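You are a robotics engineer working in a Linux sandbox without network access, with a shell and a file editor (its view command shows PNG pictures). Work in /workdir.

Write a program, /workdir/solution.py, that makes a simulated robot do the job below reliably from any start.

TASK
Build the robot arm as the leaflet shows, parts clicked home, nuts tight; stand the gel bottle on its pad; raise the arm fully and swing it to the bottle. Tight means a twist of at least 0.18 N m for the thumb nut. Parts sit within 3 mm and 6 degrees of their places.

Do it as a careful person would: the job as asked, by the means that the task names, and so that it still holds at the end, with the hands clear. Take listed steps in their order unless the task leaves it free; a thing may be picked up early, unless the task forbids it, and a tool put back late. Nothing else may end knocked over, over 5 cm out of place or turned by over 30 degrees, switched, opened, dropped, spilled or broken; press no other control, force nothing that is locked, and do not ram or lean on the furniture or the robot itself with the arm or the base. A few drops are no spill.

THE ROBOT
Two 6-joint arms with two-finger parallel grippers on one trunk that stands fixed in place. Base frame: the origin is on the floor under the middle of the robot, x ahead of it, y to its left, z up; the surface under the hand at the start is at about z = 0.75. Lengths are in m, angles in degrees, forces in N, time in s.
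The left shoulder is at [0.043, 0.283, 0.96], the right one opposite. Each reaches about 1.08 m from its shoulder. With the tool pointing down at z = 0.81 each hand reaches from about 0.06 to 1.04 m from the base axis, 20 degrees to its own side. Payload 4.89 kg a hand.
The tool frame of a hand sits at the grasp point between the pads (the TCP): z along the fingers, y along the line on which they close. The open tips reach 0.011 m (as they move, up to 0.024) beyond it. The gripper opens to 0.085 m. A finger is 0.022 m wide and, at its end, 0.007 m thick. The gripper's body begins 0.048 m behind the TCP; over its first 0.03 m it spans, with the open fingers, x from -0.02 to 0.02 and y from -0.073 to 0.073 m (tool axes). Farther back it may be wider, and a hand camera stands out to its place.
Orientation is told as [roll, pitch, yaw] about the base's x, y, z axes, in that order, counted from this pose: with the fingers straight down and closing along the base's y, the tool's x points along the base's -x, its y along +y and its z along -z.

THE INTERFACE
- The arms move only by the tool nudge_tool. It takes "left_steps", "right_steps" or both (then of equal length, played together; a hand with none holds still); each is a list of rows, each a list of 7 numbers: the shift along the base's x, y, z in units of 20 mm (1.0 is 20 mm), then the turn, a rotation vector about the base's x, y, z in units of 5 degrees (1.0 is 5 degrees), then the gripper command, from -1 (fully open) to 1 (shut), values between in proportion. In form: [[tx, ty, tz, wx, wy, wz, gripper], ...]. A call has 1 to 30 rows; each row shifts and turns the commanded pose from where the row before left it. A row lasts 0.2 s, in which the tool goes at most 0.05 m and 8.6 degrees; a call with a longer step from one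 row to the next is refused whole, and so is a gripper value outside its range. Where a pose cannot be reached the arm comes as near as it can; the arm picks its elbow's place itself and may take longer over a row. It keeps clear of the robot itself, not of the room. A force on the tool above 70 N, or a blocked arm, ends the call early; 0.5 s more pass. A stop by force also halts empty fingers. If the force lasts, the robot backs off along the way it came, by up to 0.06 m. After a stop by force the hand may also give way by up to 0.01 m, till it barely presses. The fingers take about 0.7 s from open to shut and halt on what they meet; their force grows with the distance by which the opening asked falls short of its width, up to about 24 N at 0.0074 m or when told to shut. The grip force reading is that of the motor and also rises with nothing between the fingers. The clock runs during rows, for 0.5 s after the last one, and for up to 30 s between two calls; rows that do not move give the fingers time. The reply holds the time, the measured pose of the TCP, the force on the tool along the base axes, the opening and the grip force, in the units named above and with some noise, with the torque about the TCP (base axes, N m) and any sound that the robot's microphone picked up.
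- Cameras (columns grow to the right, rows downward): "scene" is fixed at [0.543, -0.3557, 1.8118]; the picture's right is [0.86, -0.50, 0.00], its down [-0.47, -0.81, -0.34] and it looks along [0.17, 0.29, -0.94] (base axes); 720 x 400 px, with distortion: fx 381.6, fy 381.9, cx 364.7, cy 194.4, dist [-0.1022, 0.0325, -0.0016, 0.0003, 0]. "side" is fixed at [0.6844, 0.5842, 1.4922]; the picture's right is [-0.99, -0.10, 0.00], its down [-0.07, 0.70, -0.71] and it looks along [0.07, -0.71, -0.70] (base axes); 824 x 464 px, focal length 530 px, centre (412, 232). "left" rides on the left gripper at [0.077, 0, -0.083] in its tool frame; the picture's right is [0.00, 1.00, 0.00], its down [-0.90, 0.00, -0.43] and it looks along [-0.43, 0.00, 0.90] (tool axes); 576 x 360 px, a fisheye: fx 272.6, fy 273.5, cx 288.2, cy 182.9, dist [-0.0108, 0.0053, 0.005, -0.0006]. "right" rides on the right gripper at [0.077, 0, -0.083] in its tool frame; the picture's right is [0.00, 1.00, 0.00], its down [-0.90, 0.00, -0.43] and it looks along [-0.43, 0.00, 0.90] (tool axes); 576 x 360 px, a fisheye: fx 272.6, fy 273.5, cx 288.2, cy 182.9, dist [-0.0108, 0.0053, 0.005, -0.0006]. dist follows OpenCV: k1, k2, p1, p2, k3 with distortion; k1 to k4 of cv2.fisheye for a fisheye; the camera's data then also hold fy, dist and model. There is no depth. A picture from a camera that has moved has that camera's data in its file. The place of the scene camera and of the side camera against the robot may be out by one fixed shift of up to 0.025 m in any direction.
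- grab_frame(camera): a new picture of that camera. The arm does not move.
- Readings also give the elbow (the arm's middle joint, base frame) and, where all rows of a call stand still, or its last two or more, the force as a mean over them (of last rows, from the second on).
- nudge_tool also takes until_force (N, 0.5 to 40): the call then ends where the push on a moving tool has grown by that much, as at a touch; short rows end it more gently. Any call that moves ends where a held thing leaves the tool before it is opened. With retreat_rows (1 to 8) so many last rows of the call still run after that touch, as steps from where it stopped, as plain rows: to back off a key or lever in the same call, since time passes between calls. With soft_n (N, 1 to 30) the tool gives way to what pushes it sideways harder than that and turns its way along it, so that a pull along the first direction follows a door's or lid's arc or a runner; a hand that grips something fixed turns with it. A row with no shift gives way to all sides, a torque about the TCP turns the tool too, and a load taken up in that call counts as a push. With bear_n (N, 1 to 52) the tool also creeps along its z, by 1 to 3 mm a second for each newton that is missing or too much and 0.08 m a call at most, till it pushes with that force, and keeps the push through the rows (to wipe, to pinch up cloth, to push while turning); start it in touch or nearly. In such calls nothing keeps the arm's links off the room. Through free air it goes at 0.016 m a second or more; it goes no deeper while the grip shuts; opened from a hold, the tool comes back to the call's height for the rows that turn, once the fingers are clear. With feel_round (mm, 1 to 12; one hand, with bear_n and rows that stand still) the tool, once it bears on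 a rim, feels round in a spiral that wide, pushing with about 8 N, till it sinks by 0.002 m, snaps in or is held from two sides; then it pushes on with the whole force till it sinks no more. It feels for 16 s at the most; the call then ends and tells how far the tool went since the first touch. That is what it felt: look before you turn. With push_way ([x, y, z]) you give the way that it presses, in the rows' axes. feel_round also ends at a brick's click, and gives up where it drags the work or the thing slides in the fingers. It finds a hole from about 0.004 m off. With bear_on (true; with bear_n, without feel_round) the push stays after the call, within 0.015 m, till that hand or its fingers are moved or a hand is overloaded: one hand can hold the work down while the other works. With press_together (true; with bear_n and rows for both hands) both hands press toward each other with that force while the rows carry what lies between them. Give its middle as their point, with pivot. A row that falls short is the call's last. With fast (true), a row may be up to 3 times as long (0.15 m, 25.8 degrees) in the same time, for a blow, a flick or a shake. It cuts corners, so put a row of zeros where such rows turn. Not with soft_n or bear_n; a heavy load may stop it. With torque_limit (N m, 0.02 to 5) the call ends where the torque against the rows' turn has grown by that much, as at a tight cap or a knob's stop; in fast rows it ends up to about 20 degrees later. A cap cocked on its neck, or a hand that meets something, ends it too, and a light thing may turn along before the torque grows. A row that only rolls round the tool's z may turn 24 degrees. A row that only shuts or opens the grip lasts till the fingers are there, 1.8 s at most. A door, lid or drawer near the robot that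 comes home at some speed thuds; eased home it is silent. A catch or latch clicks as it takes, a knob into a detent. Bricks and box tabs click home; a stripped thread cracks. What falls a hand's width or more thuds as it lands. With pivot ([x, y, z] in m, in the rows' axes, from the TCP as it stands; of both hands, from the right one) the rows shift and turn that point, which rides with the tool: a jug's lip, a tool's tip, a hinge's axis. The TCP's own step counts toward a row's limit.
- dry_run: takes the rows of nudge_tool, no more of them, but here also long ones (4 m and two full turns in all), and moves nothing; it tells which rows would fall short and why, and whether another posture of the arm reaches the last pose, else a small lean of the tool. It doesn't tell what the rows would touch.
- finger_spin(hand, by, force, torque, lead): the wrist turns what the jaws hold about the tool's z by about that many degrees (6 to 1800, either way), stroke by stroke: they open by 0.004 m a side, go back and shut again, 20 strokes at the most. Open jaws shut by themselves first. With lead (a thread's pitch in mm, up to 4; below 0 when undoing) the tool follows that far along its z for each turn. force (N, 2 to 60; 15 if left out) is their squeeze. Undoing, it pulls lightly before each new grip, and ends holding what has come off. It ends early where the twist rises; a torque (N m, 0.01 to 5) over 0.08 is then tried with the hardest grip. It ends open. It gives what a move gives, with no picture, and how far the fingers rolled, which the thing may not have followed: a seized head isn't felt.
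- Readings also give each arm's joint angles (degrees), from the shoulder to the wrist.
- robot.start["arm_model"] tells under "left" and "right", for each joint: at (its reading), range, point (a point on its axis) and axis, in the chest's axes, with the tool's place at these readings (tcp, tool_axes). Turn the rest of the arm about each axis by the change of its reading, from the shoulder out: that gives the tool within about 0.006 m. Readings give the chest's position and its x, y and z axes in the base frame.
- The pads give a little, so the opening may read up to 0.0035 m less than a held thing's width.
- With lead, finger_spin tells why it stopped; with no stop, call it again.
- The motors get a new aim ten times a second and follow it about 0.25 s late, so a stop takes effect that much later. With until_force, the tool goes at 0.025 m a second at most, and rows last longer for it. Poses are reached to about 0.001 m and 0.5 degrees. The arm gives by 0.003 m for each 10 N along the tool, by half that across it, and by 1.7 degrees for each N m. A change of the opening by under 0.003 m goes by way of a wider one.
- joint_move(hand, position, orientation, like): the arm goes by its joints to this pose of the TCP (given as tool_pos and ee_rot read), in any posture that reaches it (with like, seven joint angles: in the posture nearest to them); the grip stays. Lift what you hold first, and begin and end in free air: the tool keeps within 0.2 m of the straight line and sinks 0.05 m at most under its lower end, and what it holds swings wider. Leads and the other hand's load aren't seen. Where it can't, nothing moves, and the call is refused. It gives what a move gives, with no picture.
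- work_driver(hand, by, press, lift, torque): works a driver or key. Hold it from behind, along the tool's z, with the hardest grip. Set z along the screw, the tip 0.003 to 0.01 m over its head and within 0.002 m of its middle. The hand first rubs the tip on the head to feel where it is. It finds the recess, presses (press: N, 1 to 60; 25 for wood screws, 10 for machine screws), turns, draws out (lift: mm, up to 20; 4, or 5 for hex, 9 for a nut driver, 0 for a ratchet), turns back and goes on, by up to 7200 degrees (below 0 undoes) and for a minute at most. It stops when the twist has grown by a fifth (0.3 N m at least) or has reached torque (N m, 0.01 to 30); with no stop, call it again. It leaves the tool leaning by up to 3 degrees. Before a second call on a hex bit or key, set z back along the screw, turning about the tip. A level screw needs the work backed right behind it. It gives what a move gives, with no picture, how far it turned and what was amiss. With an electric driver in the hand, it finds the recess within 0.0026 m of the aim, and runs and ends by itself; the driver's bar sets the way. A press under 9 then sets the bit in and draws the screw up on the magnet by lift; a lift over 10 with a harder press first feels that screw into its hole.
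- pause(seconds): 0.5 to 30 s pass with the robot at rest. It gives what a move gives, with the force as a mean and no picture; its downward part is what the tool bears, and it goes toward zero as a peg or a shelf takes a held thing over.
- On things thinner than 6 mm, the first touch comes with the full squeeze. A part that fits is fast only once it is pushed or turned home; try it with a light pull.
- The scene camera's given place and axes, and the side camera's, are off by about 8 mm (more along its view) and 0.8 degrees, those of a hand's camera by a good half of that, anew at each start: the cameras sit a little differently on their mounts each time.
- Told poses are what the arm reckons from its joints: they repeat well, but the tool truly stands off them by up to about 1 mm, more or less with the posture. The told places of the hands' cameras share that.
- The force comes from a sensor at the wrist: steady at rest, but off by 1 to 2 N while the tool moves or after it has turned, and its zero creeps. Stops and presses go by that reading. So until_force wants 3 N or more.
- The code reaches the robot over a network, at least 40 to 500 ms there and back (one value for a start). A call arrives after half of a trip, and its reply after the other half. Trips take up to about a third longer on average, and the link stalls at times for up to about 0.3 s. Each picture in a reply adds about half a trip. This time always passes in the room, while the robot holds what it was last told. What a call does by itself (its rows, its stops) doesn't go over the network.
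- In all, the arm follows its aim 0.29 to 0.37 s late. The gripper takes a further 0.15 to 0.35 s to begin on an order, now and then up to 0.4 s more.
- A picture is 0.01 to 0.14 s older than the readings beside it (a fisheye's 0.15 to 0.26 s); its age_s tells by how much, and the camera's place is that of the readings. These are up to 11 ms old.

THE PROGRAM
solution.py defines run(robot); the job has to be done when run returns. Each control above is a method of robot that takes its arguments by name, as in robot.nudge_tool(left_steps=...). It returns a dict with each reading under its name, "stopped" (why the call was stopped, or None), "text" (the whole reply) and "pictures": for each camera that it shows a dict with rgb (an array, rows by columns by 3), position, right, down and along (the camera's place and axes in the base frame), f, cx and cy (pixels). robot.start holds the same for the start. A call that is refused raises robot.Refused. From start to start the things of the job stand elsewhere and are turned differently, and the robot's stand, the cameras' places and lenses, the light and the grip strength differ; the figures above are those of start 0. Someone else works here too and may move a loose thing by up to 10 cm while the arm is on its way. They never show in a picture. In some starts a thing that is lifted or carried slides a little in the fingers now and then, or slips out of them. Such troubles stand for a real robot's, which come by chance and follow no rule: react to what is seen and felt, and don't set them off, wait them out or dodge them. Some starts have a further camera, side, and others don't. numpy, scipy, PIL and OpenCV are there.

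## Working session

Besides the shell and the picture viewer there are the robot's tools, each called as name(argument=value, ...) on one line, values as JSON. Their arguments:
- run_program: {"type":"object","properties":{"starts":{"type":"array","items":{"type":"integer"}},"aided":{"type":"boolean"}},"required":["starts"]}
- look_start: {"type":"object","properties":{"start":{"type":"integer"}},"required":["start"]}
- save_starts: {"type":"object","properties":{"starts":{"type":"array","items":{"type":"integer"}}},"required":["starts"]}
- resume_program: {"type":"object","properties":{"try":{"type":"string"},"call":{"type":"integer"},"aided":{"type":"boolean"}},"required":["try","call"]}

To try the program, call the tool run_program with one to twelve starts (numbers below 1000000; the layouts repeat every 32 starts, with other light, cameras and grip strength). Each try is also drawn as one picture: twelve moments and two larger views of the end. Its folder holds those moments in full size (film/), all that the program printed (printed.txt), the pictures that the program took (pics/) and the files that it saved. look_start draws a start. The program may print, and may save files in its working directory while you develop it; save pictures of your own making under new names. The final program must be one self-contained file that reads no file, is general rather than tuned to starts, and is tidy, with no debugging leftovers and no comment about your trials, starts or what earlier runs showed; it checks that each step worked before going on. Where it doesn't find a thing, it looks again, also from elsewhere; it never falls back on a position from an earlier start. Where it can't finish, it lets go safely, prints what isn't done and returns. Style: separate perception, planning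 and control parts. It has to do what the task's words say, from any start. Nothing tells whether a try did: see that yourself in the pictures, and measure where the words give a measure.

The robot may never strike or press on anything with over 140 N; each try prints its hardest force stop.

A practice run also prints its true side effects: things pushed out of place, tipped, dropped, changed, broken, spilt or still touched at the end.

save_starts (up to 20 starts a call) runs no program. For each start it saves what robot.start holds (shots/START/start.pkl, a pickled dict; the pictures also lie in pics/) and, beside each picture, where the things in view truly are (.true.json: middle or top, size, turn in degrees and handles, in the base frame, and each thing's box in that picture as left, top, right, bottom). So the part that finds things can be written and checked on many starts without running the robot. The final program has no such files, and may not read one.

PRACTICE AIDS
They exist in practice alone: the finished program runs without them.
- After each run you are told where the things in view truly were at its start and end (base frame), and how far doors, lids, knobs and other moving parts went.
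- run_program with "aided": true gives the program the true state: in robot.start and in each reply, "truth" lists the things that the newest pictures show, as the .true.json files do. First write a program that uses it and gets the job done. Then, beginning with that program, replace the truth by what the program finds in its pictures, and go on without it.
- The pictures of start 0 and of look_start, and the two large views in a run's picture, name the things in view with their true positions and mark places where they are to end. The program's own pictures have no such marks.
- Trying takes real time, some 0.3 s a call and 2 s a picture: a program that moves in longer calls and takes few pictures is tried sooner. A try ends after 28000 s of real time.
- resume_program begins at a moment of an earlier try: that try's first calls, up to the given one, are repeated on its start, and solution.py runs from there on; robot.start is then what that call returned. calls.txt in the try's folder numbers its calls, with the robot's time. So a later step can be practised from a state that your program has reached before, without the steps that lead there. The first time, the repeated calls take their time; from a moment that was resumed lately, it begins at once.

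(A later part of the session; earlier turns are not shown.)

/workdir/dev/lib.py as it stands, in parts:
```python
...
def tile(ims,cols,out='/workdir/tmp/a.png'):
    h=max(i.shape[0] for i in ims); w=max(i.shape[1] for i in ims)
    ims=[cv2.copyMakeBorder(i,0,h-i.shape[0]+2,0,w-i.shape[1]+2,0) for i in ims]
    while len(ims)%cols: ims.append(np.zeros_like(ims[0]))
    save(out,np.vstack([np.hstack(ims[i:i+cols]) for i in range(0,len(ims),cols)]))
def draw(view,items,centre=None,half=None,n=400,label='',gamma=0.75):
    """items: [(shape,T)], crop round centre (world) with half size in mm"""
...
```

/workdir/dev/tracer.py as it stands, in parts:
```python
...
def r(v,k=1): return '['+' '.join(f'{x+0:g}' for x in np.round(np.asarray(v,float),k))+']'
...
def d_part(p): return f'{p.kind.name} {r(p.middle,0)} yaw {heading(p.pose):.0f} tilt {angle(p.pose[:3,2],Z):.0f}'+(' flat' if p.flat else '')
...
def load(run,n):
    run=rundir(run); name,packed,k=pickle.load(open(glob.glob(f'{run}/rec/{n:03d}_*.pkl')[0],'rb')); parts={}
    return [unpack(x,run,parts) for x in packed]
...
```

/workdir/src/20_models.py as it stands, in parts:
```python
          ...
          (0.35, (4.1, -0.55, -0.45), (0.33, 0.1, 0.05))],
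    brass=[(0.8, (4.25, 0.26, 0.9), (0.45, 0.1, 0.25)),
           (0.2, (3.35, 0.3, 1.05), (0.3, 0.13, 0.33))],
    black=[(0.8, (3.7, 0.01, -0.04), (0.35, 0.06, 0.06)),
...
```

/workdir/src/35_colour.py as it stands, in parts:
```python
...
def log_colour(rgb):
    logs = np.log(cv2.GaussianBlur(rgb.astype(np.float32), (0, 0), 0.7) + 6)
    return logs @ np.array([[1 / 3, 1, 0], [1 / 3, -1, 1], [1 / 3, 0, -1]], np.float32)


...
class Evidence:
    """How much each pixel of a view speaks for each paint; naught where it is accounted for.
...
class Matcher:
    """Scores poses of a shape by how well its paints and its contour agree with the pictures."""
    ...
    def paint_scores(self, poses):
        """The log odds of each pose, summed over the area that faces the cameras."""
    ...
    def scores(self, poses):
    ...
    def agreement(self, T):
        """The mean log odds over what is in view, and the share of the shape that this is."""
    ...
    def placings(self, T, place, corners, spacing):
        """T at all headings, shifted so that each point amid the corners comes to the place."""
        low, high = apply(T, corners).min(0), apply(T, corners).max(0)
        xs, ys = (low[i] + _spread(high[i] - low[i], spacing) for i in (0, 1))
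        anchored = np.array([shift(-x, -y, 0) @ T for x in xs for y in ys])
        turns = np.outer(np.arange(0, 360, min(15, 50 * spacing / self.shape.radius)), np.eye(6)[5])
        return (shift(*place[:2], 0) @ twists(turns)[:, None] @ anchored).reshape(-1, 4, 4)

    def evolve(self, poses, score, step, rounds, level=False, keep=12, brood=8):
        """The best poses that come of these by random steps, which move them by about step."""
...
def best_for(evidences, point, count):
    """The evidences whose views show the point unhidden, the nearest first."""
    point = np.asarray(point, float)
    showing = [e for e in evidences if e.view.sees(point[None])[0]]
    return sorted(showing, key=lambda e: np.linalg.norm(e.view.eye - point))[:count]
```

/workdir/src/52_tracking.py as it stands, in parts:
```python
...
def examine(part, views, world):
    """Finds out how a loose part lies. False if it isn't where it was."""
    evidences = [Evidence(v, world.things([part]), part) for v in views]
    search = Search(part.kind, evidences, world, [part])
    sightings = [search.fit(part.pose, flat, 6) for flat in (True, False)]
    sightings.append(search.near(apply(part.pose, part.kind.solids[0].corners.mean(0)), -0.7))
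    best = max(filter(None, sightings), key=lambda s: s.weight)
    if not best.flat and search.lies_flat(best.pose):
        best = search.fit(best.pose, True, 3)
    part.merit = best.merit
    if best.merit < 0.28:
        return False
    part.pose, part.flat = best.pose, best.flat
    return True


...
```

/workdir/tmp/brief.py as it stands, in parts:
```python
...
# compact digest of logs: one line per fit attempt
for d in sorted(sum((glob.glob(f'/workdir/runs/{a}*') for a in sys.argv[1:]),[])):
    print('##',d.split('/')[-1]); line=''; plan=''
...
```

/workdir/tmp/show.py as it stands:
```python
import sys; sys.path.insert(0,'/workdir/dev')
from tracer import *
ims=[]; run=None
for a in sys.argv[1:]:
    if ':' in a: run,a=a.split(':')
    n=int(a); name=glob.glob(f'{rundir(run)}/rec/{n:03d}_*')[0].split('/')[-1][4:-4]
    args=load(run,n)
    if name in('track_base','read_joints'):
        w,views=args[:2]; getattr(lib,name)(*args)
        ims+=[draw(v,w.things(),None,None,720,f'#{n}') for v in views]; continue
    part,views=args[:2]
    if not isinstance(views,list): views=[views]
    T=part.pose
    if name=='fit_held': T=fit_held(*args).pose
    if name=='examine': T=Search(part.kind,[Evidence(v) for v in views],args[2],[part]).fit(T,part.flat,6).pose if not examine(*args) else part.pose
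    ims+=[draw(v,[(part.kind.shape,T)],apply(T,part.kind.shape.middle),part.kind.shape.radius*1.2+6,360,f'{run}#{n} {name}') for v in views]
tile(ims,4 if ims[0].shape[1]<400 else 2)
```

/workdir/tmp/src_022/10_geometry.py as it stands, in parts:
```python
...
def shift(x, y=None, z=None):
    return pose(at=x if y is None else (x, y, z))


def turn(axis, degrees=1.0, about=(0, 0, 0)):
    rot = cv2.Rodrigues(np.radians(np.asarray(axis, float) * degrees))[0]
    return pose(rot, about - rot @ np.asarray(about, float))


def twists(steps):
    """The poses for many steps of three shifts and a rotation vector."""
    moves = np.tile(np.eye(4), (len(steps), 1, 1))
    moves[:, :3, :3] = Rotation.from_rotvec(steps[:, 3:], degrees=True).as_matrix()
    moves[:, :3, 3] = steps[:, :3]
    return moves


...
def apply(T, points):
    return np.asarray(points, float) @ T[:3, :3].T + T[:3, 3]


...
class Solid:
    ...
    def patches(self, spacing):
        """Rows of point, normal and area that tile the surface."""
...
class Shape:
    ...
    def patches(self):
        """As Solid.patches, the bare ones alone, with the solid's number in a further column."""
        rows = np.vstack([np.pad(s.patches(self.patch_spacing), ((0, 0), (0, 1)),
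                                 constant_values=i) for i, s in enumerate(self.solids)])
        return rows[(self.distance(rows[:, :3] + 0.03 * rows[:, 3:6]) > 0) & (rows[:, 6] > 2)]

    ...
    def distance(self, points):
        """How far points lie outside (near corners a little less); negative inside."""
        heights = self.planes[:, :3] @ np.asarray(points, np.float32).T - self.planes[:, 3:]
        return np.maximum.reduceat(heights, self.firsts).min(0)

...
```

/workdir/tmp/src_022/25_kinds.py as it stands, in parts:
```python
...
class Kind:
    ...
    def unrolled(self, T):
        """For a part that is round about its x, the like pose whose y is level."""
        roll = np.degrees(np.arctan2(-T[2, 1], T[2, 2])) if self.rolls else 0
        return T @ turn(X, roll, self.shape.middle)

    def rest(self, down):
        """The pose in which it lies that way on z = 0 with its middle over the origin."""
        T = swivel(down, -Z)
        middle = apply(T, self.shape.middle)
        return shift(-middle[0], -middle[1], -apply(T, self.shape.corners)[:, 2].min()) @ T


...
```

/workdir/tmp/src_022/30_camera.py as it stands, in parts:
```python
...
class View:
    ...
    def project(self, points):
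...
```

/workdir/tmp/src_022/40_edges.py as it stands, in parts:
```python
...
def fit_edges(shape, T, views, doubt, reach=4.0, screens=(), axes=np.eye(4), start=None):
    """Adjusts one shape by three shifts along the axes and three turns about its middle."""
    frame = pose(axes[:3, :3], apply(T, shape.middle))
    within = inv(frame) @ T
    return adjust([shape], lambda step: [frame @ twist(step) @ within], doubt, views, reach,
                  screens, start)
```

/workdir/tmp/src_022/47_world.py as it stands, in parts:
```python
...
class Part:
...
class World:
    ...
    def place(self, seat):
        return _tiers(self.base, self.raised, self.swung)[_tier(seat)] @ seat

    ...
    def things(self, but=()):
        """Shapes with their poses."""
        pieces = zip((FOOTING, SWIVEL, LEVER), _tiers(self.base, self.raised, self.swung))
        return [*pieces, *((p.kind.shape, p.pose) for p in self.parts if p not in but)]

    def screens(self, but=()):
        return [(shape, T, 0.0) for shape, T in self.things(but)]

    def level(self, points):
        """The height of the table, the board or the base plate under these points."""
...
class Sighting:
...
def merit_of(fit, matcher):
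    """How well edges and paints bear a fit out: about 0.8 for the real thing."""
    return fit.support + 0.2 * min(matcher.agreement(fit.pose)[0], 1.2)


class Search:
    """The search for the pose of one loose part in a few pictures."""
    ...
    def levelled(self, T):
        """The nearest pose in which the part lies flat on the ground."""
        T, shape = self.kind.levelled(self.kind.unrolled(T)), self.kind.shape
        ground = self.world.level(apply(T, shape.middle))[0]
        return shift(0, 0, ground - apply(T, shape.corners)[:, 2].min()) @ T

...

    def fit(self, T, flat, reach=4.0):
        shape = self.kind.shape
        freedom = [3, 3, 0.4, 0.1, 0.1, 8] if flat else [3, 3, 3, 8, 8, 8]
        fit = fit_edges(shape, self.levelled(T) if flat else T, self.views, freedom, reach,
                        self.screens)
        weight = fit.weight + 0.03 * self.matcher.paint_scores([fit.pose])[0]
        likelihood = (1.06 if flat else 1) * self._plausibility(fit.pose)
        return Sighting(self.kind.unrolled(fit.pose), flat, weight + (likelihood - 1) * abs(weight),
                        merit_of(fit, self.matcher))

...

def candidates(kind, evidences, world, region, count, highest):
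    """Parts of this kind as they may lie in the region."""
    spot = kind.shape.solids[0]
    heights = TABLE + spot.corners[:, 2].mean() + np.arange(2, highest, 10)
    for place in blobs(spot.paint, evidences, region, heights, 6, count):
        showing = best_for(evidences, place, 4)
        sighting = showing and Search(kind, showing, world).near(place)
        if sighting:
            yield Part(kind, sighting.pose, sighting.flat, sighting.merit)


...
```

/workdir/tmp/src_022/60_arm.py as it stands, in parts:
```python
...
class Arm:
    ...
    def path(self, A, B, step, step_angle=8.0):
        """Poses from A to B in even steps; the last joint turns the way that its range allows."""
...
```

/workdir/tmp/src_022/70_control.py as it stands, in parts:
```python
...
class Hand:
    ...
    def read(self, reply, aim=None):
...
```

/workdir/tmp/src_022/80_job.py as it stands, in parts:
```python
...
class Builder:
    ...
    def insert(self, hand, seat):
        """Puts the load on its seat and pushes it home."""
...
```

View /workdir/tmp/a.png

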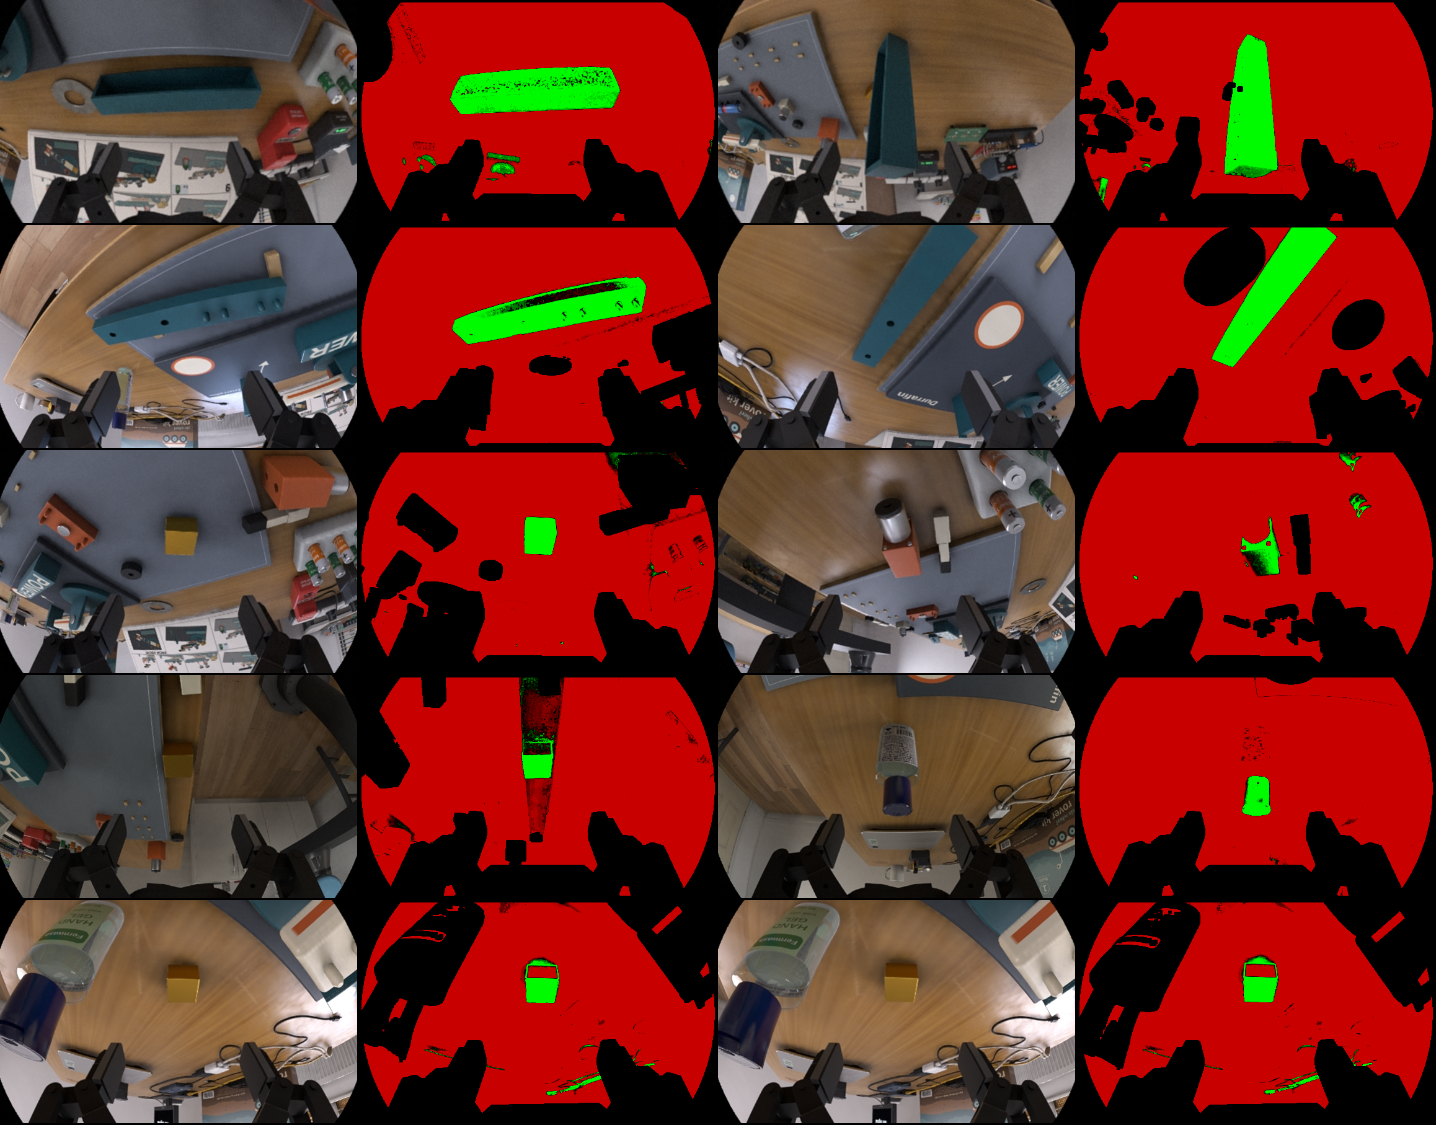

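```bash
cd /workdir && OMP_NUM_THREADS=1 python - <<'E'
import sys; sys.path.insert(0,'/workdir/dev')
from tracer import *
for run,n in (('022_start10',79),('022_start0',37),('022_start10',61)):
    part,views,world=load(run,n)[:3]
    for v in views:
        c=log_colour(v.rgb)-v.camera.cast; u=v.project(part.middle).astype(int)
        print([r(c[u[1]+d,u[0]],2) for d in range(-36,37,8)])
part,views,world=load('022_start27',22)[:3]
t=time.time(); ev=[Evidence(v, world.things([part]),part) for v in views]; s=Search(part.kind,ev,world,[part]); print('ev',time.time()-t)
for i in range(2):
    t=time.time(); s.fit(part.pose,False,3); print('fit',time.time()-t)
    t=time.time(); s.matcher.scores([part.pose]*100); print('scores',time.time()-t)
    t=time.time(); s.matcher.paint_scores([part.pose]*100); print('paint',time.time()-t)
part,views,world=load('022_start10',79)[:3]
t=time.time(); ev=[Evidence(v, world.things([part]),part) for v in views]; s=Search(part.kind,ev,world,[part]); print('ev',time.time()-t)
for i in range(2):
    t=time.time(); s.fit(part.pose,False,3); print('fit',time.time()-t)
    t=time.time(); s.matcher.scores([part.pose]*100); print('scores',time.time()-t)
    t=time.time(); s.matcher.paint_scores([part.pose]*100); print('paint',time.time()-t)
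E
ls runs/0{19,2}*/rec/*_examine.pkl | wc -l; sed -n '/^199/,/^243/p' runs/022_start10/log.txt | cut -c1-200 | head -50
```

```text
['[3.86 0.28 0.54]', '[3.23 0.56 1.95]', '[3.39 0.54 2.01]', '[3.38 0.53 2.1]', '[4.37 0.26 0.95]', '[4.36 0.26 0.94]', '[4.33 0.26 0.94]', '[4.31 0.26 0.93]', '[4.35 0.26 0.78]', '[4.54 0.28 0.49]']
['[3.9 0.29 0.48]', '[3.34 0.53 1.72]', '[3.37 0.55 2]', '[3.43 0.52 1.99]', '[4.08 0.27 0.96]', '[4.06 0.27 0.97]', '[4.04 0.27 1]', '[4.01 0.27 0.99]', '[4.11 0.28 0.77]', '[4.33 0.3 0.52]']
['[3.86 0.29 0.58]', '[3.35 0.41 0.82]', '[3.25 0.56 1.56]', '[3.31 0.56 1.57]', '[3.94 0.28 1.09]', '[3.95 0.28 1.05]', '[3.93 0.29 1.09]', '[3.91 0.29 1.11]', '[4.01 0.29 0.88]', '[4.17 0.29 0.46]']
['[3.88 0.27 0.47]', '[3.29 0.43 0.81]', '[3.22 0.59 1.56]', '[3.36 0.56 1.47]', '[4.4 0.27 0.95]', '[4.35 0.28 1.02]', '[4.34 0.28 1.01]', '[4.32 0.28 0.99]', '[4.34 0.27 0.72]', '[4.26 0.27 0.48]']
['[3.59 0.32 0.45]', '[3.2 0.55 1.53]', '[3.27 0.57 1.8]', '[3.24 0.55 2.07]', '[4.6 0.24 0.94]', '[4.57 0.24 0.93]', '[4.56 0.25 0.91]', '[4.52 0.25 0.92]', '[4.52 0.24 0.84]', '[4.42 -0.03 -0.08]']
['[3.28 0.32 0.72]', '[3.11 0.55 1.44]', '[3.13 0.56 1.74]', '[4.05 0.28 1.06]', '[4.09 0.29 1.03]', '[4.13 0.28 1.02]', '[4.14 0.29 1.07]', '[4.19 0.28 1.04]', '[4.26 0.27 1.03]', '[4.18 0.24 0.36]']
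ev 0.16994309425354004
fit 0.05304455757141113
scores 0.48287320137023926
paint 0.0024645328521728516
fit 0.039923906326293945
scores 0.004336833953857422
paint 0.0021758079528808594
ev 0.1593613624572754
fit 0.016819477081298828
scores 0.07869124412536621
paint 0.0009791851043701172
fit 0.014026165008544922
scores 0.0027980804443359375
paint 0.0009162425994873047
234
199 === counterweight t=593 clock=496
199 #65 plan_transfer right w30 lean 0/2 cost 0.6 slack 116/107 seat [-142 37 68] 
205 #66 examine True counterweight [744 6 769] yaw 30 tilt 0 flat moved 1.6 merit 0.70 
205 #67 plan_transfer right w30 lean 0/2 cost 0.6 slack 117/107 seat [-142 37 68] 
207 #68 correction [0.1 0.6 0 0 0 -0.3] 
209    feel False [-0.2 0 -0.3 0.1 -0.2 -0.1] F [-0.6 -0.7 0.3]
210    grip 30.0
213 #69 fit_held [0.2 0.1 -0.7 0 5.1 0] support 0.70 
213 #70 track_base True [-0.2 -0.4 -0.5 -0.1] joints -0.8 0.1 
213 #71 sight_seat [0 0 0 0 0 0] 
214    above [0.7 0.4 17.5 -0.1 0.1 -0.2]
215    feel True [0.7 0.6 8.6 -0.1 0 -0.2] F [0 0.4 -1]
216    press 8  [0.6 0.5 0.4 0 0 -0.1] F [-2.4 -0.5 10.7]
217    press 11  [0.7 0.5 0.4 0.1 0 -0.1] F [-2.7 -0.4 10.6]
218    press 14  [0.7 0.5 0.4 0.1 -0.1 -0.1] F [-3.3 -0.5 12.6]
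219    press 14  [0.7 0.5 0.3 0.1 -0.1 -0.1] F [-3.3 -0.2 12.3]
222 #72 fit_held [0.1 0 -0.1 0 0.1 0] support 0.70 
222 #73 track_base True [-0.2 -0.6 0.1 0] joints -0.3 0.0 
222 #74 sight_seat [0 0 0 0 0 0] 
223    above [-0.5 0.1 9.4 -0.4 -0.1 -0.1]
224    feel True [-0.3 0.7 8.3 -0.3 0 -0.1] F [-0.2 0.5 -1.6]
225    press 8  [-0.3 0.8 0.9 0 -0.1 -0.1] F [-2 3 8.5]
226    press 11  [-0.3 0.8 0.9 0 -0.2 -0.1] F [-0.5 1.8 10.1]
227    press 14  [-0.2 0.8 0.8 0 -0.2 -0.1] F [-1.3 1.7 13.6]
228    press 14  [-0.1 0.8 0.8 0 -0.2 -0.1] F [-1.4 1.5 13.5]
231 #75 fit_held [0 0 0 0 0.1 0] support 0.70 
231 #76 track_base True [0.1 0.3 -0.1 0] joints 0.0 0.4 
231 #77 sight_seat [0 0 0 0 0 0] 
232    above [-0.4 -0.2 8.5 -0.1 0.4 0.3]
233    feel True [0.2 0.8 8.8 -0.1 0.4 0.3] F [-0.4 2.5 -0.7]
234    press 8  [0.2 0.7 2.2 0.1 0.3 0.3] F [-0.6 4.6 0.7]
235    press 11  [0.2 0.5 0.9 0.2 0.1 0.3] F [-3 4.2 8.4]
236    press 14  [0.3 0.4 0.8 0.2 0 0.3] F [-1.3 2.8 11.9]
237    press 14  [0.4 0.4 0.8 0.2 0 0.3] F [-2 2.5 13.8]
238 SAY Setback: the counterweight doesn't go home
240    feel True [-0.6 -0.8 11.5 0 -0.3 -0.3] F [0.7 0.1 0.9]
243 === counterweight t=702 clock=588
```

```bash
cd /workdir && OMP_NUM_THREADS=1 python tmp/show.py 022_start10:66 68 69 72 75 92 022_start31:135 150 161 022_start0:138 141
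```

```text
(no output)
```

View /workdir/tmp/a.png

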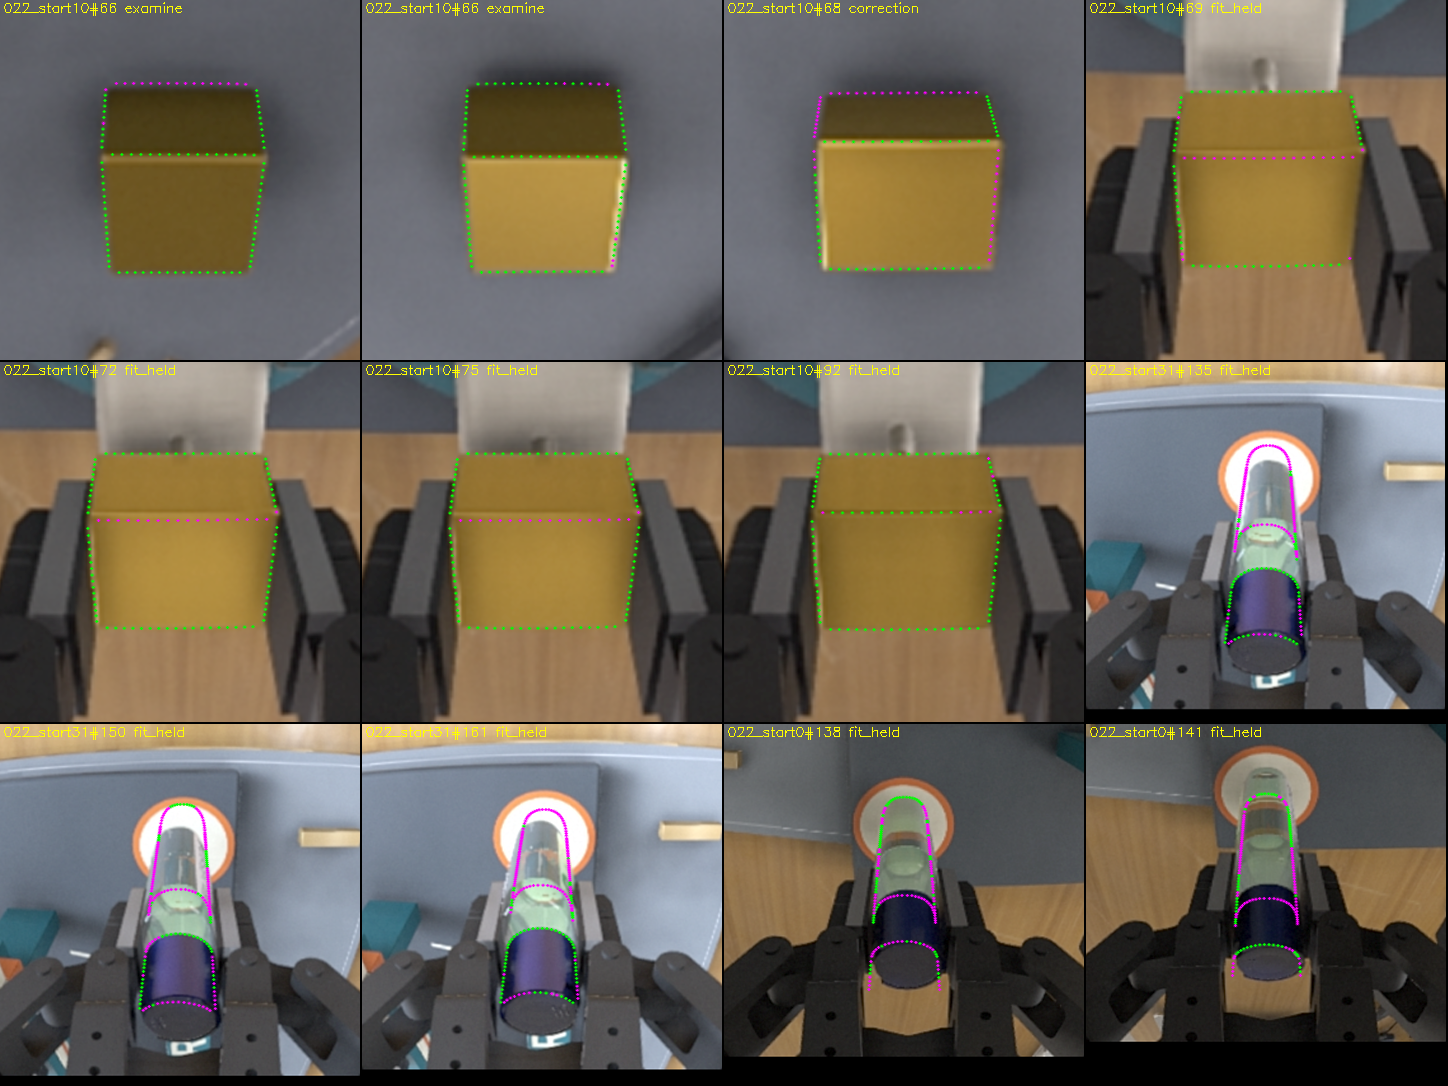

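```bash
cd /workdir && python - <<'E'
p='src/20_models.py'; s=open(p).read()
s=s.replace('''    brass=[(0.8, (4.25, 0.26, 0.9), (0.45, 0.1, 0.25)),
           (0.2, (3.35, 0.3, 1.05), (0.3, 0.13, 0.33))],''','''    brass=[(0.7, (4.25, 0.26, 0.92), (0.45, 0.08, 0.2)),
           (0.15, (3.4, 0.2, 0.95), (0.25, 0.06, 0.15)),
           (0.15, (3.3, 0.55, 1.7), (0.25, 0.06, 0.35))],''')
open(p,'w').write(s)
E
head -c 900 shots/8/pics/000_scene.true.json; echo; cat > tmp/held.py <<'E'
import sys; sys.path.insert(0,'/workdir/dev')
from tracer import *
ims=[];N=0
for d in sorted(glob.glob('/workdir/runs/02*')):
    run=d.split('/')[-1]
    for f in sorted(glob.glob(d+'/rec/*_fit_held.pkl')):
        n=int(f.split('/')[-1][:3])
        if not os.path.exists(f'{d}/rec/{n-1:03d}_correction.pkl'): continue
        if (run=='022_start8' and n>57): continue
        part,view,world=load(run,n)[:3]; N+=1
        m=Matcher(part.kind.shape,[Evidence(view,world.things([part]),part)])
        def fit(doubt,x=0,z=0,pitch=0):
            f=fit_edges(part.kind.shape, part.pose, [view], doubt, 6, world.screens([part]), view.tool, (x, 0, z, 0, pitch, 0)); f.paint=0.03*m.paint_scores([f.pose])[0]; return f
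        un=fit([1.5, 0.6, 0.8, 0.2, 1.2 if part.flat else 3, 0.2])
        sl=max((fit([6, 0.6, 4, 0.2, 8, 0.2], *s) for s in itertools.product((0, -4, 4), (0, -3, 4), (0, -9, 9))), key=lambda f: f.weight+f.paint)
        if np.abs(sl.values[[0,2,4]]/[1.3,1.3,2.5]).max()>1 and sl.weight+sl.paint>un.weight+un.paint+2:
            print(run,n,part.kind.name,part.flat,f'want {un.wanted:.0f}',r(un.values[[0,1,2,4]]),f'{un.weight:.0f}+{un.paint:.0f}',r(sl.values[[0,1,2,4]]),f'{sl.weight:.0f}+{sl.paint:.0f}')
print(N)
E
OMP_NUM_THREADS=1 python tmp/held.py
```

```text
{"time_s": 0.0, "things": [{"name": "arm base", "centre": [0.669, -0.205, 0.796], "size": [0.34, 0.19, 0.072], "yaw": -89.0, "tilt": 0, "foot_top_z": [0.76, 0.832], "box": [342, 152, 499, 277]}, {"name": "teal forearm", "centre": [0.512, -0.297, 0.777], "size": [0.165, 0.028, 0.02], "yaw": 78.0, "tilt": 0, "foot_top_z": [0.767, 0.787], "box": [400, 263, 464, 315]}, {"name": "hand gel bottle", "centre": [0.605, -0.461, 0.794], "size": [0.038, 0.025, 0.089], "yaw": -37.0, "tilt": 0, "foot_top_z": [0.75, 0.839], "box": [499, 273, 523, 287]}, {"name": "blue cell", "centre": [0.48, 0.107, 0.769], "size": [0.065, 0.018, 0.018], "yaw": -94.0, "tilt": 9, "foot_top_z": [0.759, 0.779], "box": [259, 221, 285, 240]}, {"name": "blue cell", "centre": [0.489, -0.163, 0.769], "size": [0.065, 0.018, 0.018], "yaw": -98.0, "tilt": 9, "foot_top_z": [0.759, 0.779], "box": [363, 264, 389, 285]}, {"name": "batTraceback (most recent call last):
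  File "/workdir/tmp/held.py", line 10, in <module>
    part,view,world=load(run,n)[:3]; N+=1
    ^^^^^^^^^^^^^^^
ValueError: not enough values to unpack (expected 3, got 2)
```

```bash
cd /workdir && sed -i "s#runs/02\*#runs/02[1-9]*#" tmp/held.py && OMP_NUM_THREADS=1 python tmp/held.py
```

```text
021_start21 16 cell True want 132 [0.6 -0.4 -0.1 0.1] 47+24 [3.3 -0.4 -2.8 -0.3] 57+21
021_start21 39 counterweight True want 72 [0 -0.5 0.6 0.6] 36+43 [-1.1 -0.3 2.6 -2.2] 44+46
021_start21 123 wrist motor True want 106 [0.9 0.1 -0.1 0.1] 26+16 [1.9 0.1 -1.4 -1.9] 31+15
021_start21 139 jaw True want 95 [0 0.2 -0.2 0.5] 23+39 [0.7 0.3 -2 2.3] 30+39
021_start21 148 jaw True want 88 [-0.1 0 -0.1 0.3] 34+40 [1.7 0.1 -2.5 2.2] 39+39
021_start28 7 cell True want 125 [-0.6 0.2 -0.2 -0.1] 56+31 [2.6 0.1 -2.8 -0.3] 61+32
021_start28 22 cell True want 126 [-0.3 0.2 -0.4 -0.1] 52+34 [3.1 0.1 -3.1 -0.1] 64+33
021_start28 31 battery cover True want 172 [-0.9 0.5 0.5 -0.7] 71+219 [-1.4 0.4 1.9 0.5] 78+222
021_start28 45 counterweight True want 74 [-0.4 0.1 -0.1 -0.2] 36+59 [-0.7 0.1 0.4 -2.6] 42+62
021_start28 114 wrist motor True want 106 [0.5 0.4 -0.2 -0.1] 29+13 [1.8 0.4 -2.1 -1.6] 37+12
021_start28 124 jaw True want 109 [-0.1 0.3 -0.1 0.5] 34+30 [0.5 0.3 -1.4 1.8] 40+30
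021_start28 133 jaw False want 107 [0.5 0.4 0.1 -0.5] 25+21 [1.5 0.6 -2.2 0.6] 32+20
021_start4 63 shoulder motor True want 165 [0.6 0.2 -1.2 0.4] 56+-0 [1 0.2 -1.7 0.6] 61+-0
021_start4 90 thumb nut True want 67 [-0.2 0.4 -0.4 -0.1] 11+11 [1.1 0.5 -2.4 -1.2] 23+10
021_start4 104 thumb nut True want 67 [-0.1 0.4 -0.5 -0.3] 17+7 [1.3 0.4 -2.3 0.2] 24+7
021_start4 122 wrist motor True want 105 [-0.7 0.4 -0.4 0.4] 21+15 [0.7 0.6 -2.3 -1.2] 27+15
021_start4 132 jaw True want 103 [-0.2 0.6 -0.4 0] 42+32 [0.8 0.7 -1.6 0.8] 46+32
021_start4 141 jaw True want 110 [1.2 0.5 -0.2 -0.4] 37+25 [1.4 0.5 -0.6 -0.7] 39+25
021_start5 16 cell False want 125 [0.3 0 -0.4 -0.5] 50+38 [2.3 0.1 -2.2 -0.2] 62+39
021_start5 25 battery cover True want 388 [0.4 -0.2 0.7 0.2] 117+92 [-0.2 -0.1 1.4 -0.1] 122+91
021_start5 34 counterweight True want 75 [-0.1 0 0.3 -0.1] 35+60 [0.3 0.1 -0.5 5.1] 44+58
021_start5 65 thumb nut True want 62 [1.2 0.2 0.6 0.2] 20+30 [0.7 0.2 1.4 0.4] 22+30
021_start5 97 wrist motor True want 90 [0.7 0 -0.2 0.2] 25+15 [2 0 -1.8 -2.3] 32+14
021_start5 107 jaw False want 94 [-0.5 0 -0.1 0.1] 29+40 [-0.4 0 0.5 5] 33+42
021_start5 121 jaw True want 94 [-0.1 0 -0.2 0.3] 33+37 [0.8 0 -2 1.9] 41+36
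022_start0 22 cell True want 130 [0.7 0.5 -0.5 0.3] 54+22 [1.2 0.6 -1.8 -0.4] 64+22
022_start0 40 counterweight False want 54 [0.7 0.1 0.1 -0.5] 7+31 [3.7 -0.1 -3 2.6] 24+26
022_start0 45 counterweight True want 72 [-0.4 0.5 0.1 0.3] 33+53 [-1.8 0.2 2.4 -2.5] 36+62
022_start0 110 wrist motor True want 101 [0.3 0.4 -0.1 0.1] 24+0 [1.7 0.5 -2.1 -2.4] 30+1
022_start0 120 jaw True want 108 [0.1 0.5 0.1 0.8] 29+29 [1 0.6 -1.6 2.6] 36+29
022_start0 129 jaw True want 101 [0.1 0.4 -0.2 -0.2] 33+29 [1.8 0.5 -2.6 1.8] 40+29
022_start0 138 gel bottle True want 98 [0.7 -0.4 0 -0.1] -3+30 [-3 0.1 -1.6 11] 8+35
022_start0 151 gel bottle True want 89 [0.2 0.8 0 -0.1] 12+22 [-0.8 0.8 -0.2 -3] 17+25
022_start10 21 cell True want 117 [-0.6 0.8 0.7 0.1] 53+70 [-1.5 0.5 1.9 0.1] 57+73
022_start10 36 cell True want 136 [-0.5 -0.4 0.8 0] 67+74 [-0.9 -0.3 1.3 -0.2] 72+74
022_start10 50 battery cover False want 228 [-0.1 0 -0.4 -0.3] 24+54 [-2 0.3 -0.4 1.3] 105+38
022_start10 69 counterweight True want 75 [-0.2 -0.1 0.1 0.5] 36+62 [0.2 0.1 -0.7 5.1] 45+62
022_start10 87 counterweight False want 71 [1.6 0.4 0.5 2.5] 24+50 [0.4 0.2 2.2 1.6] 24+53
022_start10 101 shoulder motor True want 102 [1.7 0.1 0.9 -0.4] 44+90 [1.5 0.1 1.5 -0.9] 56+91
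022_start10 123 thumb nut True want 62 [-0.1 0.2 -0.4 -0.1] 16+36 [1.1 0.2 -2.1 -0.1] 22+36
022_start10 138 thumb nut True want 62 [-0.2 0.2 -0.4 -0.2] 17+36 [0.7 0.2 -1.5 0.4] 20+36
022_start10 143 thumb nut True want 68 [0.2 -0.1 -0.3 -0.2] 12+15 [1.5 0 -2.3 0] 20+14
022_start10 161 wrist motor True want 108 [0.1 0.2 -0.2 -0.2] 27+19 [1.2 0.1 -1.5 -1.8] 33+18
022_start10 189 gel bottle True want 92 [0.5 0.4 0.1 0.2] 22+73 [0.6 0.4 -0.9 -5.7] 21+77
022_start21 18 cell True want 121 [-0.5 0.1 -0.2 0.1] 48+35 [2.3 0.1 -2.6 -0.1] 56+39
022_start21 41 counterweight True want 86 [-0.6 0 0.4 0.4] 41+46 [-1.4 0 1.9 -2.1] 46+47
022_start21 101 gripper block False want 162 [0.7 0.2 0.4 -1.8] 66+98 [0.5 0.1 0.7 -2.8] 69+100
022_start21 110 wrist motor True want 104 [0 0.1 -0.4 0.2] 19+31 [1.2 0 -0.6 -4.5] 20+40
022_start21 140 jaw True want 103 [0.1 0.3 -0.2 0] 36+37 [1.7 0.3 -2.4 1.4] 42+37
022_start27 7 cell True want 136 [-0.3 -0.2 -0.5 -0.2] 46+31 [2.8 0 -3.5 0] 49+35
022_start27 16 cell True want 96 [0.4 -0.3 -0.3 -0.1] 43+29 [3.4 0.1 -3.4 -0.6] 44+36
022_start31 7 cell True want 124 [0.2 0.3 -0.5 -0.4] 59+22 [0.7 0.3 -1.5 1.1] 62+21
022_start31 39 counterweight True want 68 [-0.1 0.3 0.4 0.8] 35+46 [-1.2 0.1 2 0.3] 38+46
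022_start31 79 thumb nut True want 68 [-0.2 0.2 -0.3 0] 10+20 [0.9 0.2 -2.1 0.2] 16+19
022_start31 84 thumb nut True want 59 [-0.6 0.3 -0.4 -0.2] 14+11 [0.4 0.4 -2.2 -1.3] 23+11
022_start31 102 wrist motor False want 108 [0.8 0.2 -0.1 1.1] 36+25 [1.5 0.2 -0.6 -0.9] 37+29
022_start31 107 wrist motor True want 104 [0.1 0.4 -0.1 -0.4] 26+12 [1.3 0.6 -1.8 -1.8] 34+11
022_start31 117 jaw True want 116 [0.2 0.6 -0.2 -0.4] 25+26 [0.9 0.6 -1.7 0.6] 29+26
022_start31 126 jaw True want 104 [0.4 0.3 0.2 -0.1] 26+20 [-0.8 0 2.3 -1.2] 31+21
022_start31 135 gel bottle True want 98 [-0.3 -0.2 -0.1 -0.1] 2+29 [1.9 0.8 1.5 5.4] 13+26
022_start31 150 gel bottle True want 98 [0.1 -0.1 -0.1 -0.3] 4+26 [-4.4 -0.2 1.4 3.1] 8+31
022_start31 161 gel bottle True want 98 [-0.2 0.3 -0.1 -0.1] 2+25 [1.1 0.7 1.2 3.7] 17+25
022_start8 7 cell True want 140 [1.1 0.6 -0.5 0.6] 59+42 [1.3 0.6 -0.8 0.8] 61+42
150
```

```bash
cd /workdir && grep examine runs/022_start8/log.txt | grep forearm | cut -c1-120; OMP_NUM_THREADS=1 python - <<'E'
import sys; sys.path.insert(0,'/workdir/dev')
from tracer import *
ims=[]
for n in (75,88,101,114,127,140,153,166):
    part,views,world=load('022_start8',n)
    b=[p for p in world.parts if p.kind is BOTTLE][0]
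    ims+=[draw(views[1],[(BOTTLE.shape,b.pose)],None,None,360,f'#{n}')]
tile(ims,4)
E
```

```text
156 #57 examine True forearm [512 -298 769] yaw 78 tilt 180 flat moved 0.8 merit 0.75 
171 #62 examine True forearm [523 -280 843] yaw 168 tilt 90 flat moved 1.4 merit 0.55 
216 #75 examine True forearm [644 -423 767] yaw -179 tilt 5 moved 1.2 merit 0.56 
262 #88 examine True forearm [697 -468 767] yaw 30 tilt 5 moved 1.3 merit 0.58 
307 #101 examine True forearm [700 -466 767] yaw -122 tilt 4 moved 2.6 merit 0.72 
350 #114 examine True forearm [701 -469 767] yaw 55 tilt 5 moved 2.8 merit 0.69 
395 #127 examine True forearm [699 -470 767] yaw 59 tilt 5 moved 1.1 merit 0.70 
440 #140 examine True forearm [699 -466 767] yaw -122 tilt 4 moved 2.1 merit 0.70 
486 #153 examine True forearm [699 -465 767] yaw -122 tilt 4 moved 1.9 merit 0.73 
531 #166 examine True forearm [699 -468 767] yaw -122 tilt 4 moved 0.9 merit 0.72 
577 #179 examine True forearm [698 -467 767] yaw 58 tilt 5 moved 1.1 merit 0.70 
621 #192 examine True forearm [703 -466 767] yaw -123 tilt 4 moved 3.2 merit 0.72 
657 #205 examine True forearm [643 -424 767] yaw 0 tilt 5 moved 3.2 merit 0.44 
703 #218 examine True forearm [645 -424 767] yaw -180 tilt 5 moved 1.2 merit 0.57 
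```

View /workdir/tmp/a.png

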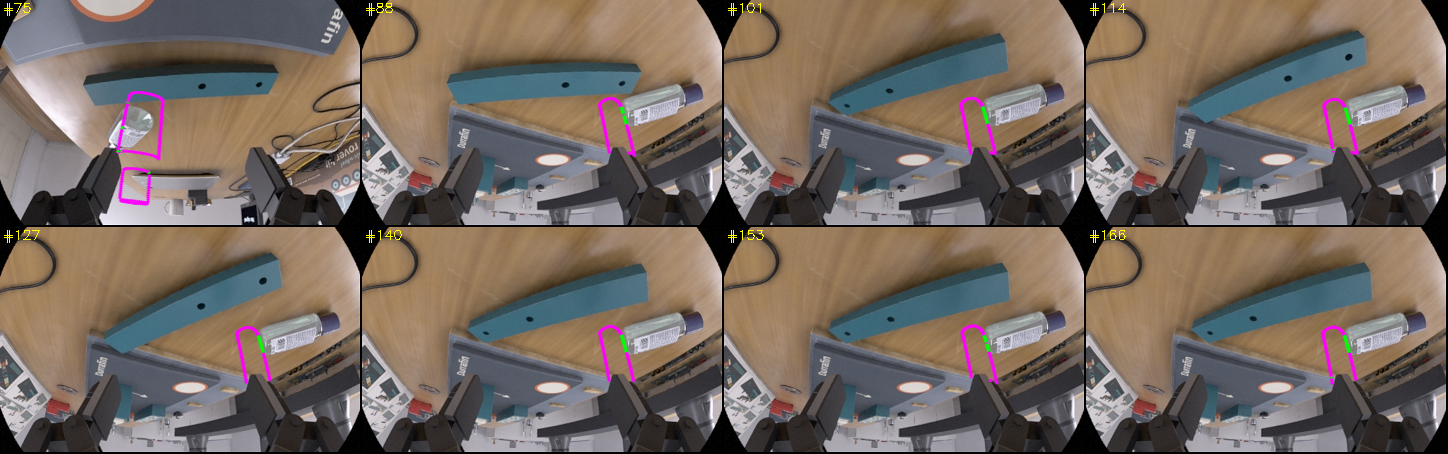

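```bash
cd /workdir && python - <<'E'
p='src/47_world.py'; s=open(p).read()
a=s.index('    def fit(self, T, flat, reach=4.0):'); b=s.index('def candidates(')
s=s[:a]+'''    def fit(self, T, flat, reach=3.0):
        shape = self.kind.shape
        freedom = [3, 3, 0.4, 0.1, 0.1, 8] if flat else [3, 3, 3, 8, 8, 8]
        fit = fit_edges(shape, self.levelled(T) if flat else T, self.views, freedom, reach,
                        self.screens)
        weight = (fit.weight + 0.02 * self.matcher.paint_scores([fit.pose])[0]
                  + np.sqrt(fit.wanted) * (0.5 * flat - self._oddness(fit.pose)))
        return Sighting(self.kind.unrolled(fit.pose), flat, weight, merit_of(fit, self.matcher))

    def fits(self, T, reach=3.0):
        """The sightings that come of T if the part lies flat and if it leans on something."""
        return [self.fit(T, flat, reach) for flat in (True, False)]

    def _oddness(self, T):
        """More than naught for a pose that floats, is sunk into the ground or is upside down."""
        points = apply(T, self.kind.shape.patches[:, :3])
        gap = min(BOARD.distance(apply(inv(self.world.board), points)).min(),
                  (points[:, 2] - self.world.level(points)).min())
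        return np.clip(0.25 * (abs(gap - 0.5) - 2), 0, 1.8) + 0.4 * (T[2, 2] < -0.7)

    def _leanings(self, T, leans):
        """T turned about its middle to all headings, and leaning every way by these angles."""
        middle = shift(apply(T, self.kind.shape.middle))
        poses = [T @ turn(axis, a, self.kind.shape.middle) for axis in (X, Y, Z) for a in leans
                 if abs(T[2, :3] @ axis) < 0.7]
        turns = middle @ twists(np.outer(np.arange(0, 360, 10), np.eye(6)[5])) @ inv(middle)
        return (turns[:, None] @ np.array([T] * 3 + poses)).reshape(-1, 4, 4)

    def near(self, place, least=0.3):
        """The sightings near the place, for each way of lying whose paints agree so well."""
        matcher, shape = self.matcher, self.kind.shape
        ground = self.world.level(place)[0]
        sightings = []
        for down in self.kind.downs:
            T = self.kind.rest(down)
            perch = place[2] - apply(T, shape.solids[0].corners)[:, 2].mean()
            T = shift(0, 0, perch if perch > ground + 20 else ground) @ T
            poses = matcher.placings(T, place, shape.solids[0].corners, 15)
            T = matcher.evolve(poses, matcher.paint_scores, 5, 4, keep=8, brood=6)
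            if matcher.agreement(T)[0] > least:
                poses = self._leanings(T, (-45, -30, -15, 15, 30, 45))
                sightings += self.fits(matcher.evolve(poses, matcher.scores, 2.5, 8))
                poses = self._leanings(self.levelled(T), ())
                sightings.append(self.fit(matcher.evolve(poses, matcher.scores, 2, 5, True), True))
        return sightings

    def best(self, sightings, turns):
        """The best of the sightings and of what comes of turning it about its body's middle."""
        best = max(sightings, key=lambda s: s.weight)
        T, body = best.pose, self.kind.solids[0].corners.mean(0) * Z
        for axis, degrees in turns * (best.merit > 0.35):
            best = max(best, *self.fits(T @ turn(axis, degrees, body)), key=lambda s: s.weight)
        return best


FLIPS = [(axis, 180) for axis in (X, Y, Z)]
TUMBLES = [(axis, a) for axis in (X, Y, Z) for a in (-90, -25, 25, 90)]


'''+s[b:]
s=s.replace('''        showing = best_for(evidences, place, 4)
        sighting = showing and Search(kind, showing, world).near(place)
        if sighting:
            yield Part(kind, sighting.pose, sighting.flat, sighting.merit)
''','''        search = Search(kind, best_for(evidences, place, 4), world)
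        sightings = search.views and search.near(place)
        if sightings:
            best = search.best(sightings, FLIPS)
            yield Part(kind, best.pose, best.flat, best.merit)
''')
open(p,'w').write(s)
p='src/52_tracking.py'; s=open(p).read()
s=s.replace('''    sightings = [search.fit(part.pose, flat, 6) for flat in (True, False)]
    sightings.append(search.near(apply(part.pose, part.kind.solids[0].corners.mean(0)), -0.7))
    best = max(filter(None, sightings), key=lambda s: s.weight)
''','''    body = apply(part.pose, part.kind.solids[0].corners.mean(0))
    best = search.best(search.fits(part.pose, 6) + search.near(body, -0.7), FLIPS + TUMBLES)
    best = search.best([best, *search.fits(best.pose)], FLIPS)
''').replace("search.fit(best.pose, True, 3)","search.fit(best.pose, True)")
open(p,'w').write(s)
E
cat > tmp/exall.py <<'E'
import sys; sys.path.insert(0,'/workdir/dev')
from tracer import *
import re
out={}
for d in sorted(sum((glob.glob(f'/workdir/runs/{a}*') for a in sys.argv[2:]),[])):
    run=d.split('/')[-1]
    for f in sorted(glob.glob(d+'/rec/*_examine.pkl')):
        n=int(f.split('/')[-1][:3])
        if run=='022_start8' and n>130 or run=='022_start27' and n>40: continue
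        part,views,world=load(run,n)[:3]; old=part.pose
        if os.path.exists(f'{d}/rec/{n+1:03d}_plan_transfer.pkl'): o=load(run,n+1)[0]
        else: o=copy.copy(part)
        t=time.time(); ok=examine(part,views,world); k=part.kind
        c=k.shape.corners
        diff=min(np.abs(apply(k.unrolled(o.pose)@S,c)-apply(part.pose,c)).max() for S in k.symmetries)
        out[run,n]=(ok,part.pose,part.flat,part.merit,LEAFLET.index(k))
        if diff>(2.2 if k is not NUT else 3) or not ok or o.flat!=part.flat or part.merit<0.7: print(run,n,ok,f'{d_part(o)} -> {d_part(part)} diff {diff:.1f} merit {part.merit:.2f} {time.time()-t:.1f}s',flush=True)
pickle.dump(out,open(f'tmp/exall{sys.argv[1]}.pkl','wb'))
E
export OMP_NUM_THREADS=1; (python tmp/exall.py a 021 > tmp/exa.txt 2>&1 &  python tmp/exall.py b 022 > tmp/exb.txt 2>&1; wait); cat tmp/exa.txt tmp/exb.txt
```

```text
Traceback (most recent call last):
  File "/workdir/tmp/exall.py", line 13, in <module>
    t=time.time(); ok=examine(part,views,world); k=part.kind
                      ~~~~~~~^^^^^^^^^^^^^^^^^^
  File "/workdir/src/52_tracking.py", line 12, in examine
    best = search.best(search.fits(part.pose, 6) + search.near(body, -0.7), FLIPS + TUMBLES)
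  File "/workdir/src/47_world.py", line 171, in best
    for axis, degrees in turns * (best.merit > 0.35):
                         ~~~~~~^~~~~~~~~~~~~~~~~~~~~
TypeError: can't multiply sequence by non-int of type 'numpy.bool'
Traceback (most recent call last):
  File "/workdir/tmp/exall.py", line 13, in <module>
    t=time.time(); ok=examine(part,views,world); k=part.kind
                      ~~~~~~~^^^^^^^^^^^^^^^^^^
  File "/workdir/src/52_tracking.py", line 12, in examine
    best = search.best(search.fits(part.pose, 6) + search.near(body, -0.7), FLIPS + TUMBLES)
  File "/workdir/src/47_world.py", line 171, in best
    for axis, degrees in turns * (best.merit > 0.35):
                         ~~~~~~^~~~~~~~~~~~~~~~~~~~~
TypeError: can't multiply sequence by non-int of type 'numpy.bool'
```

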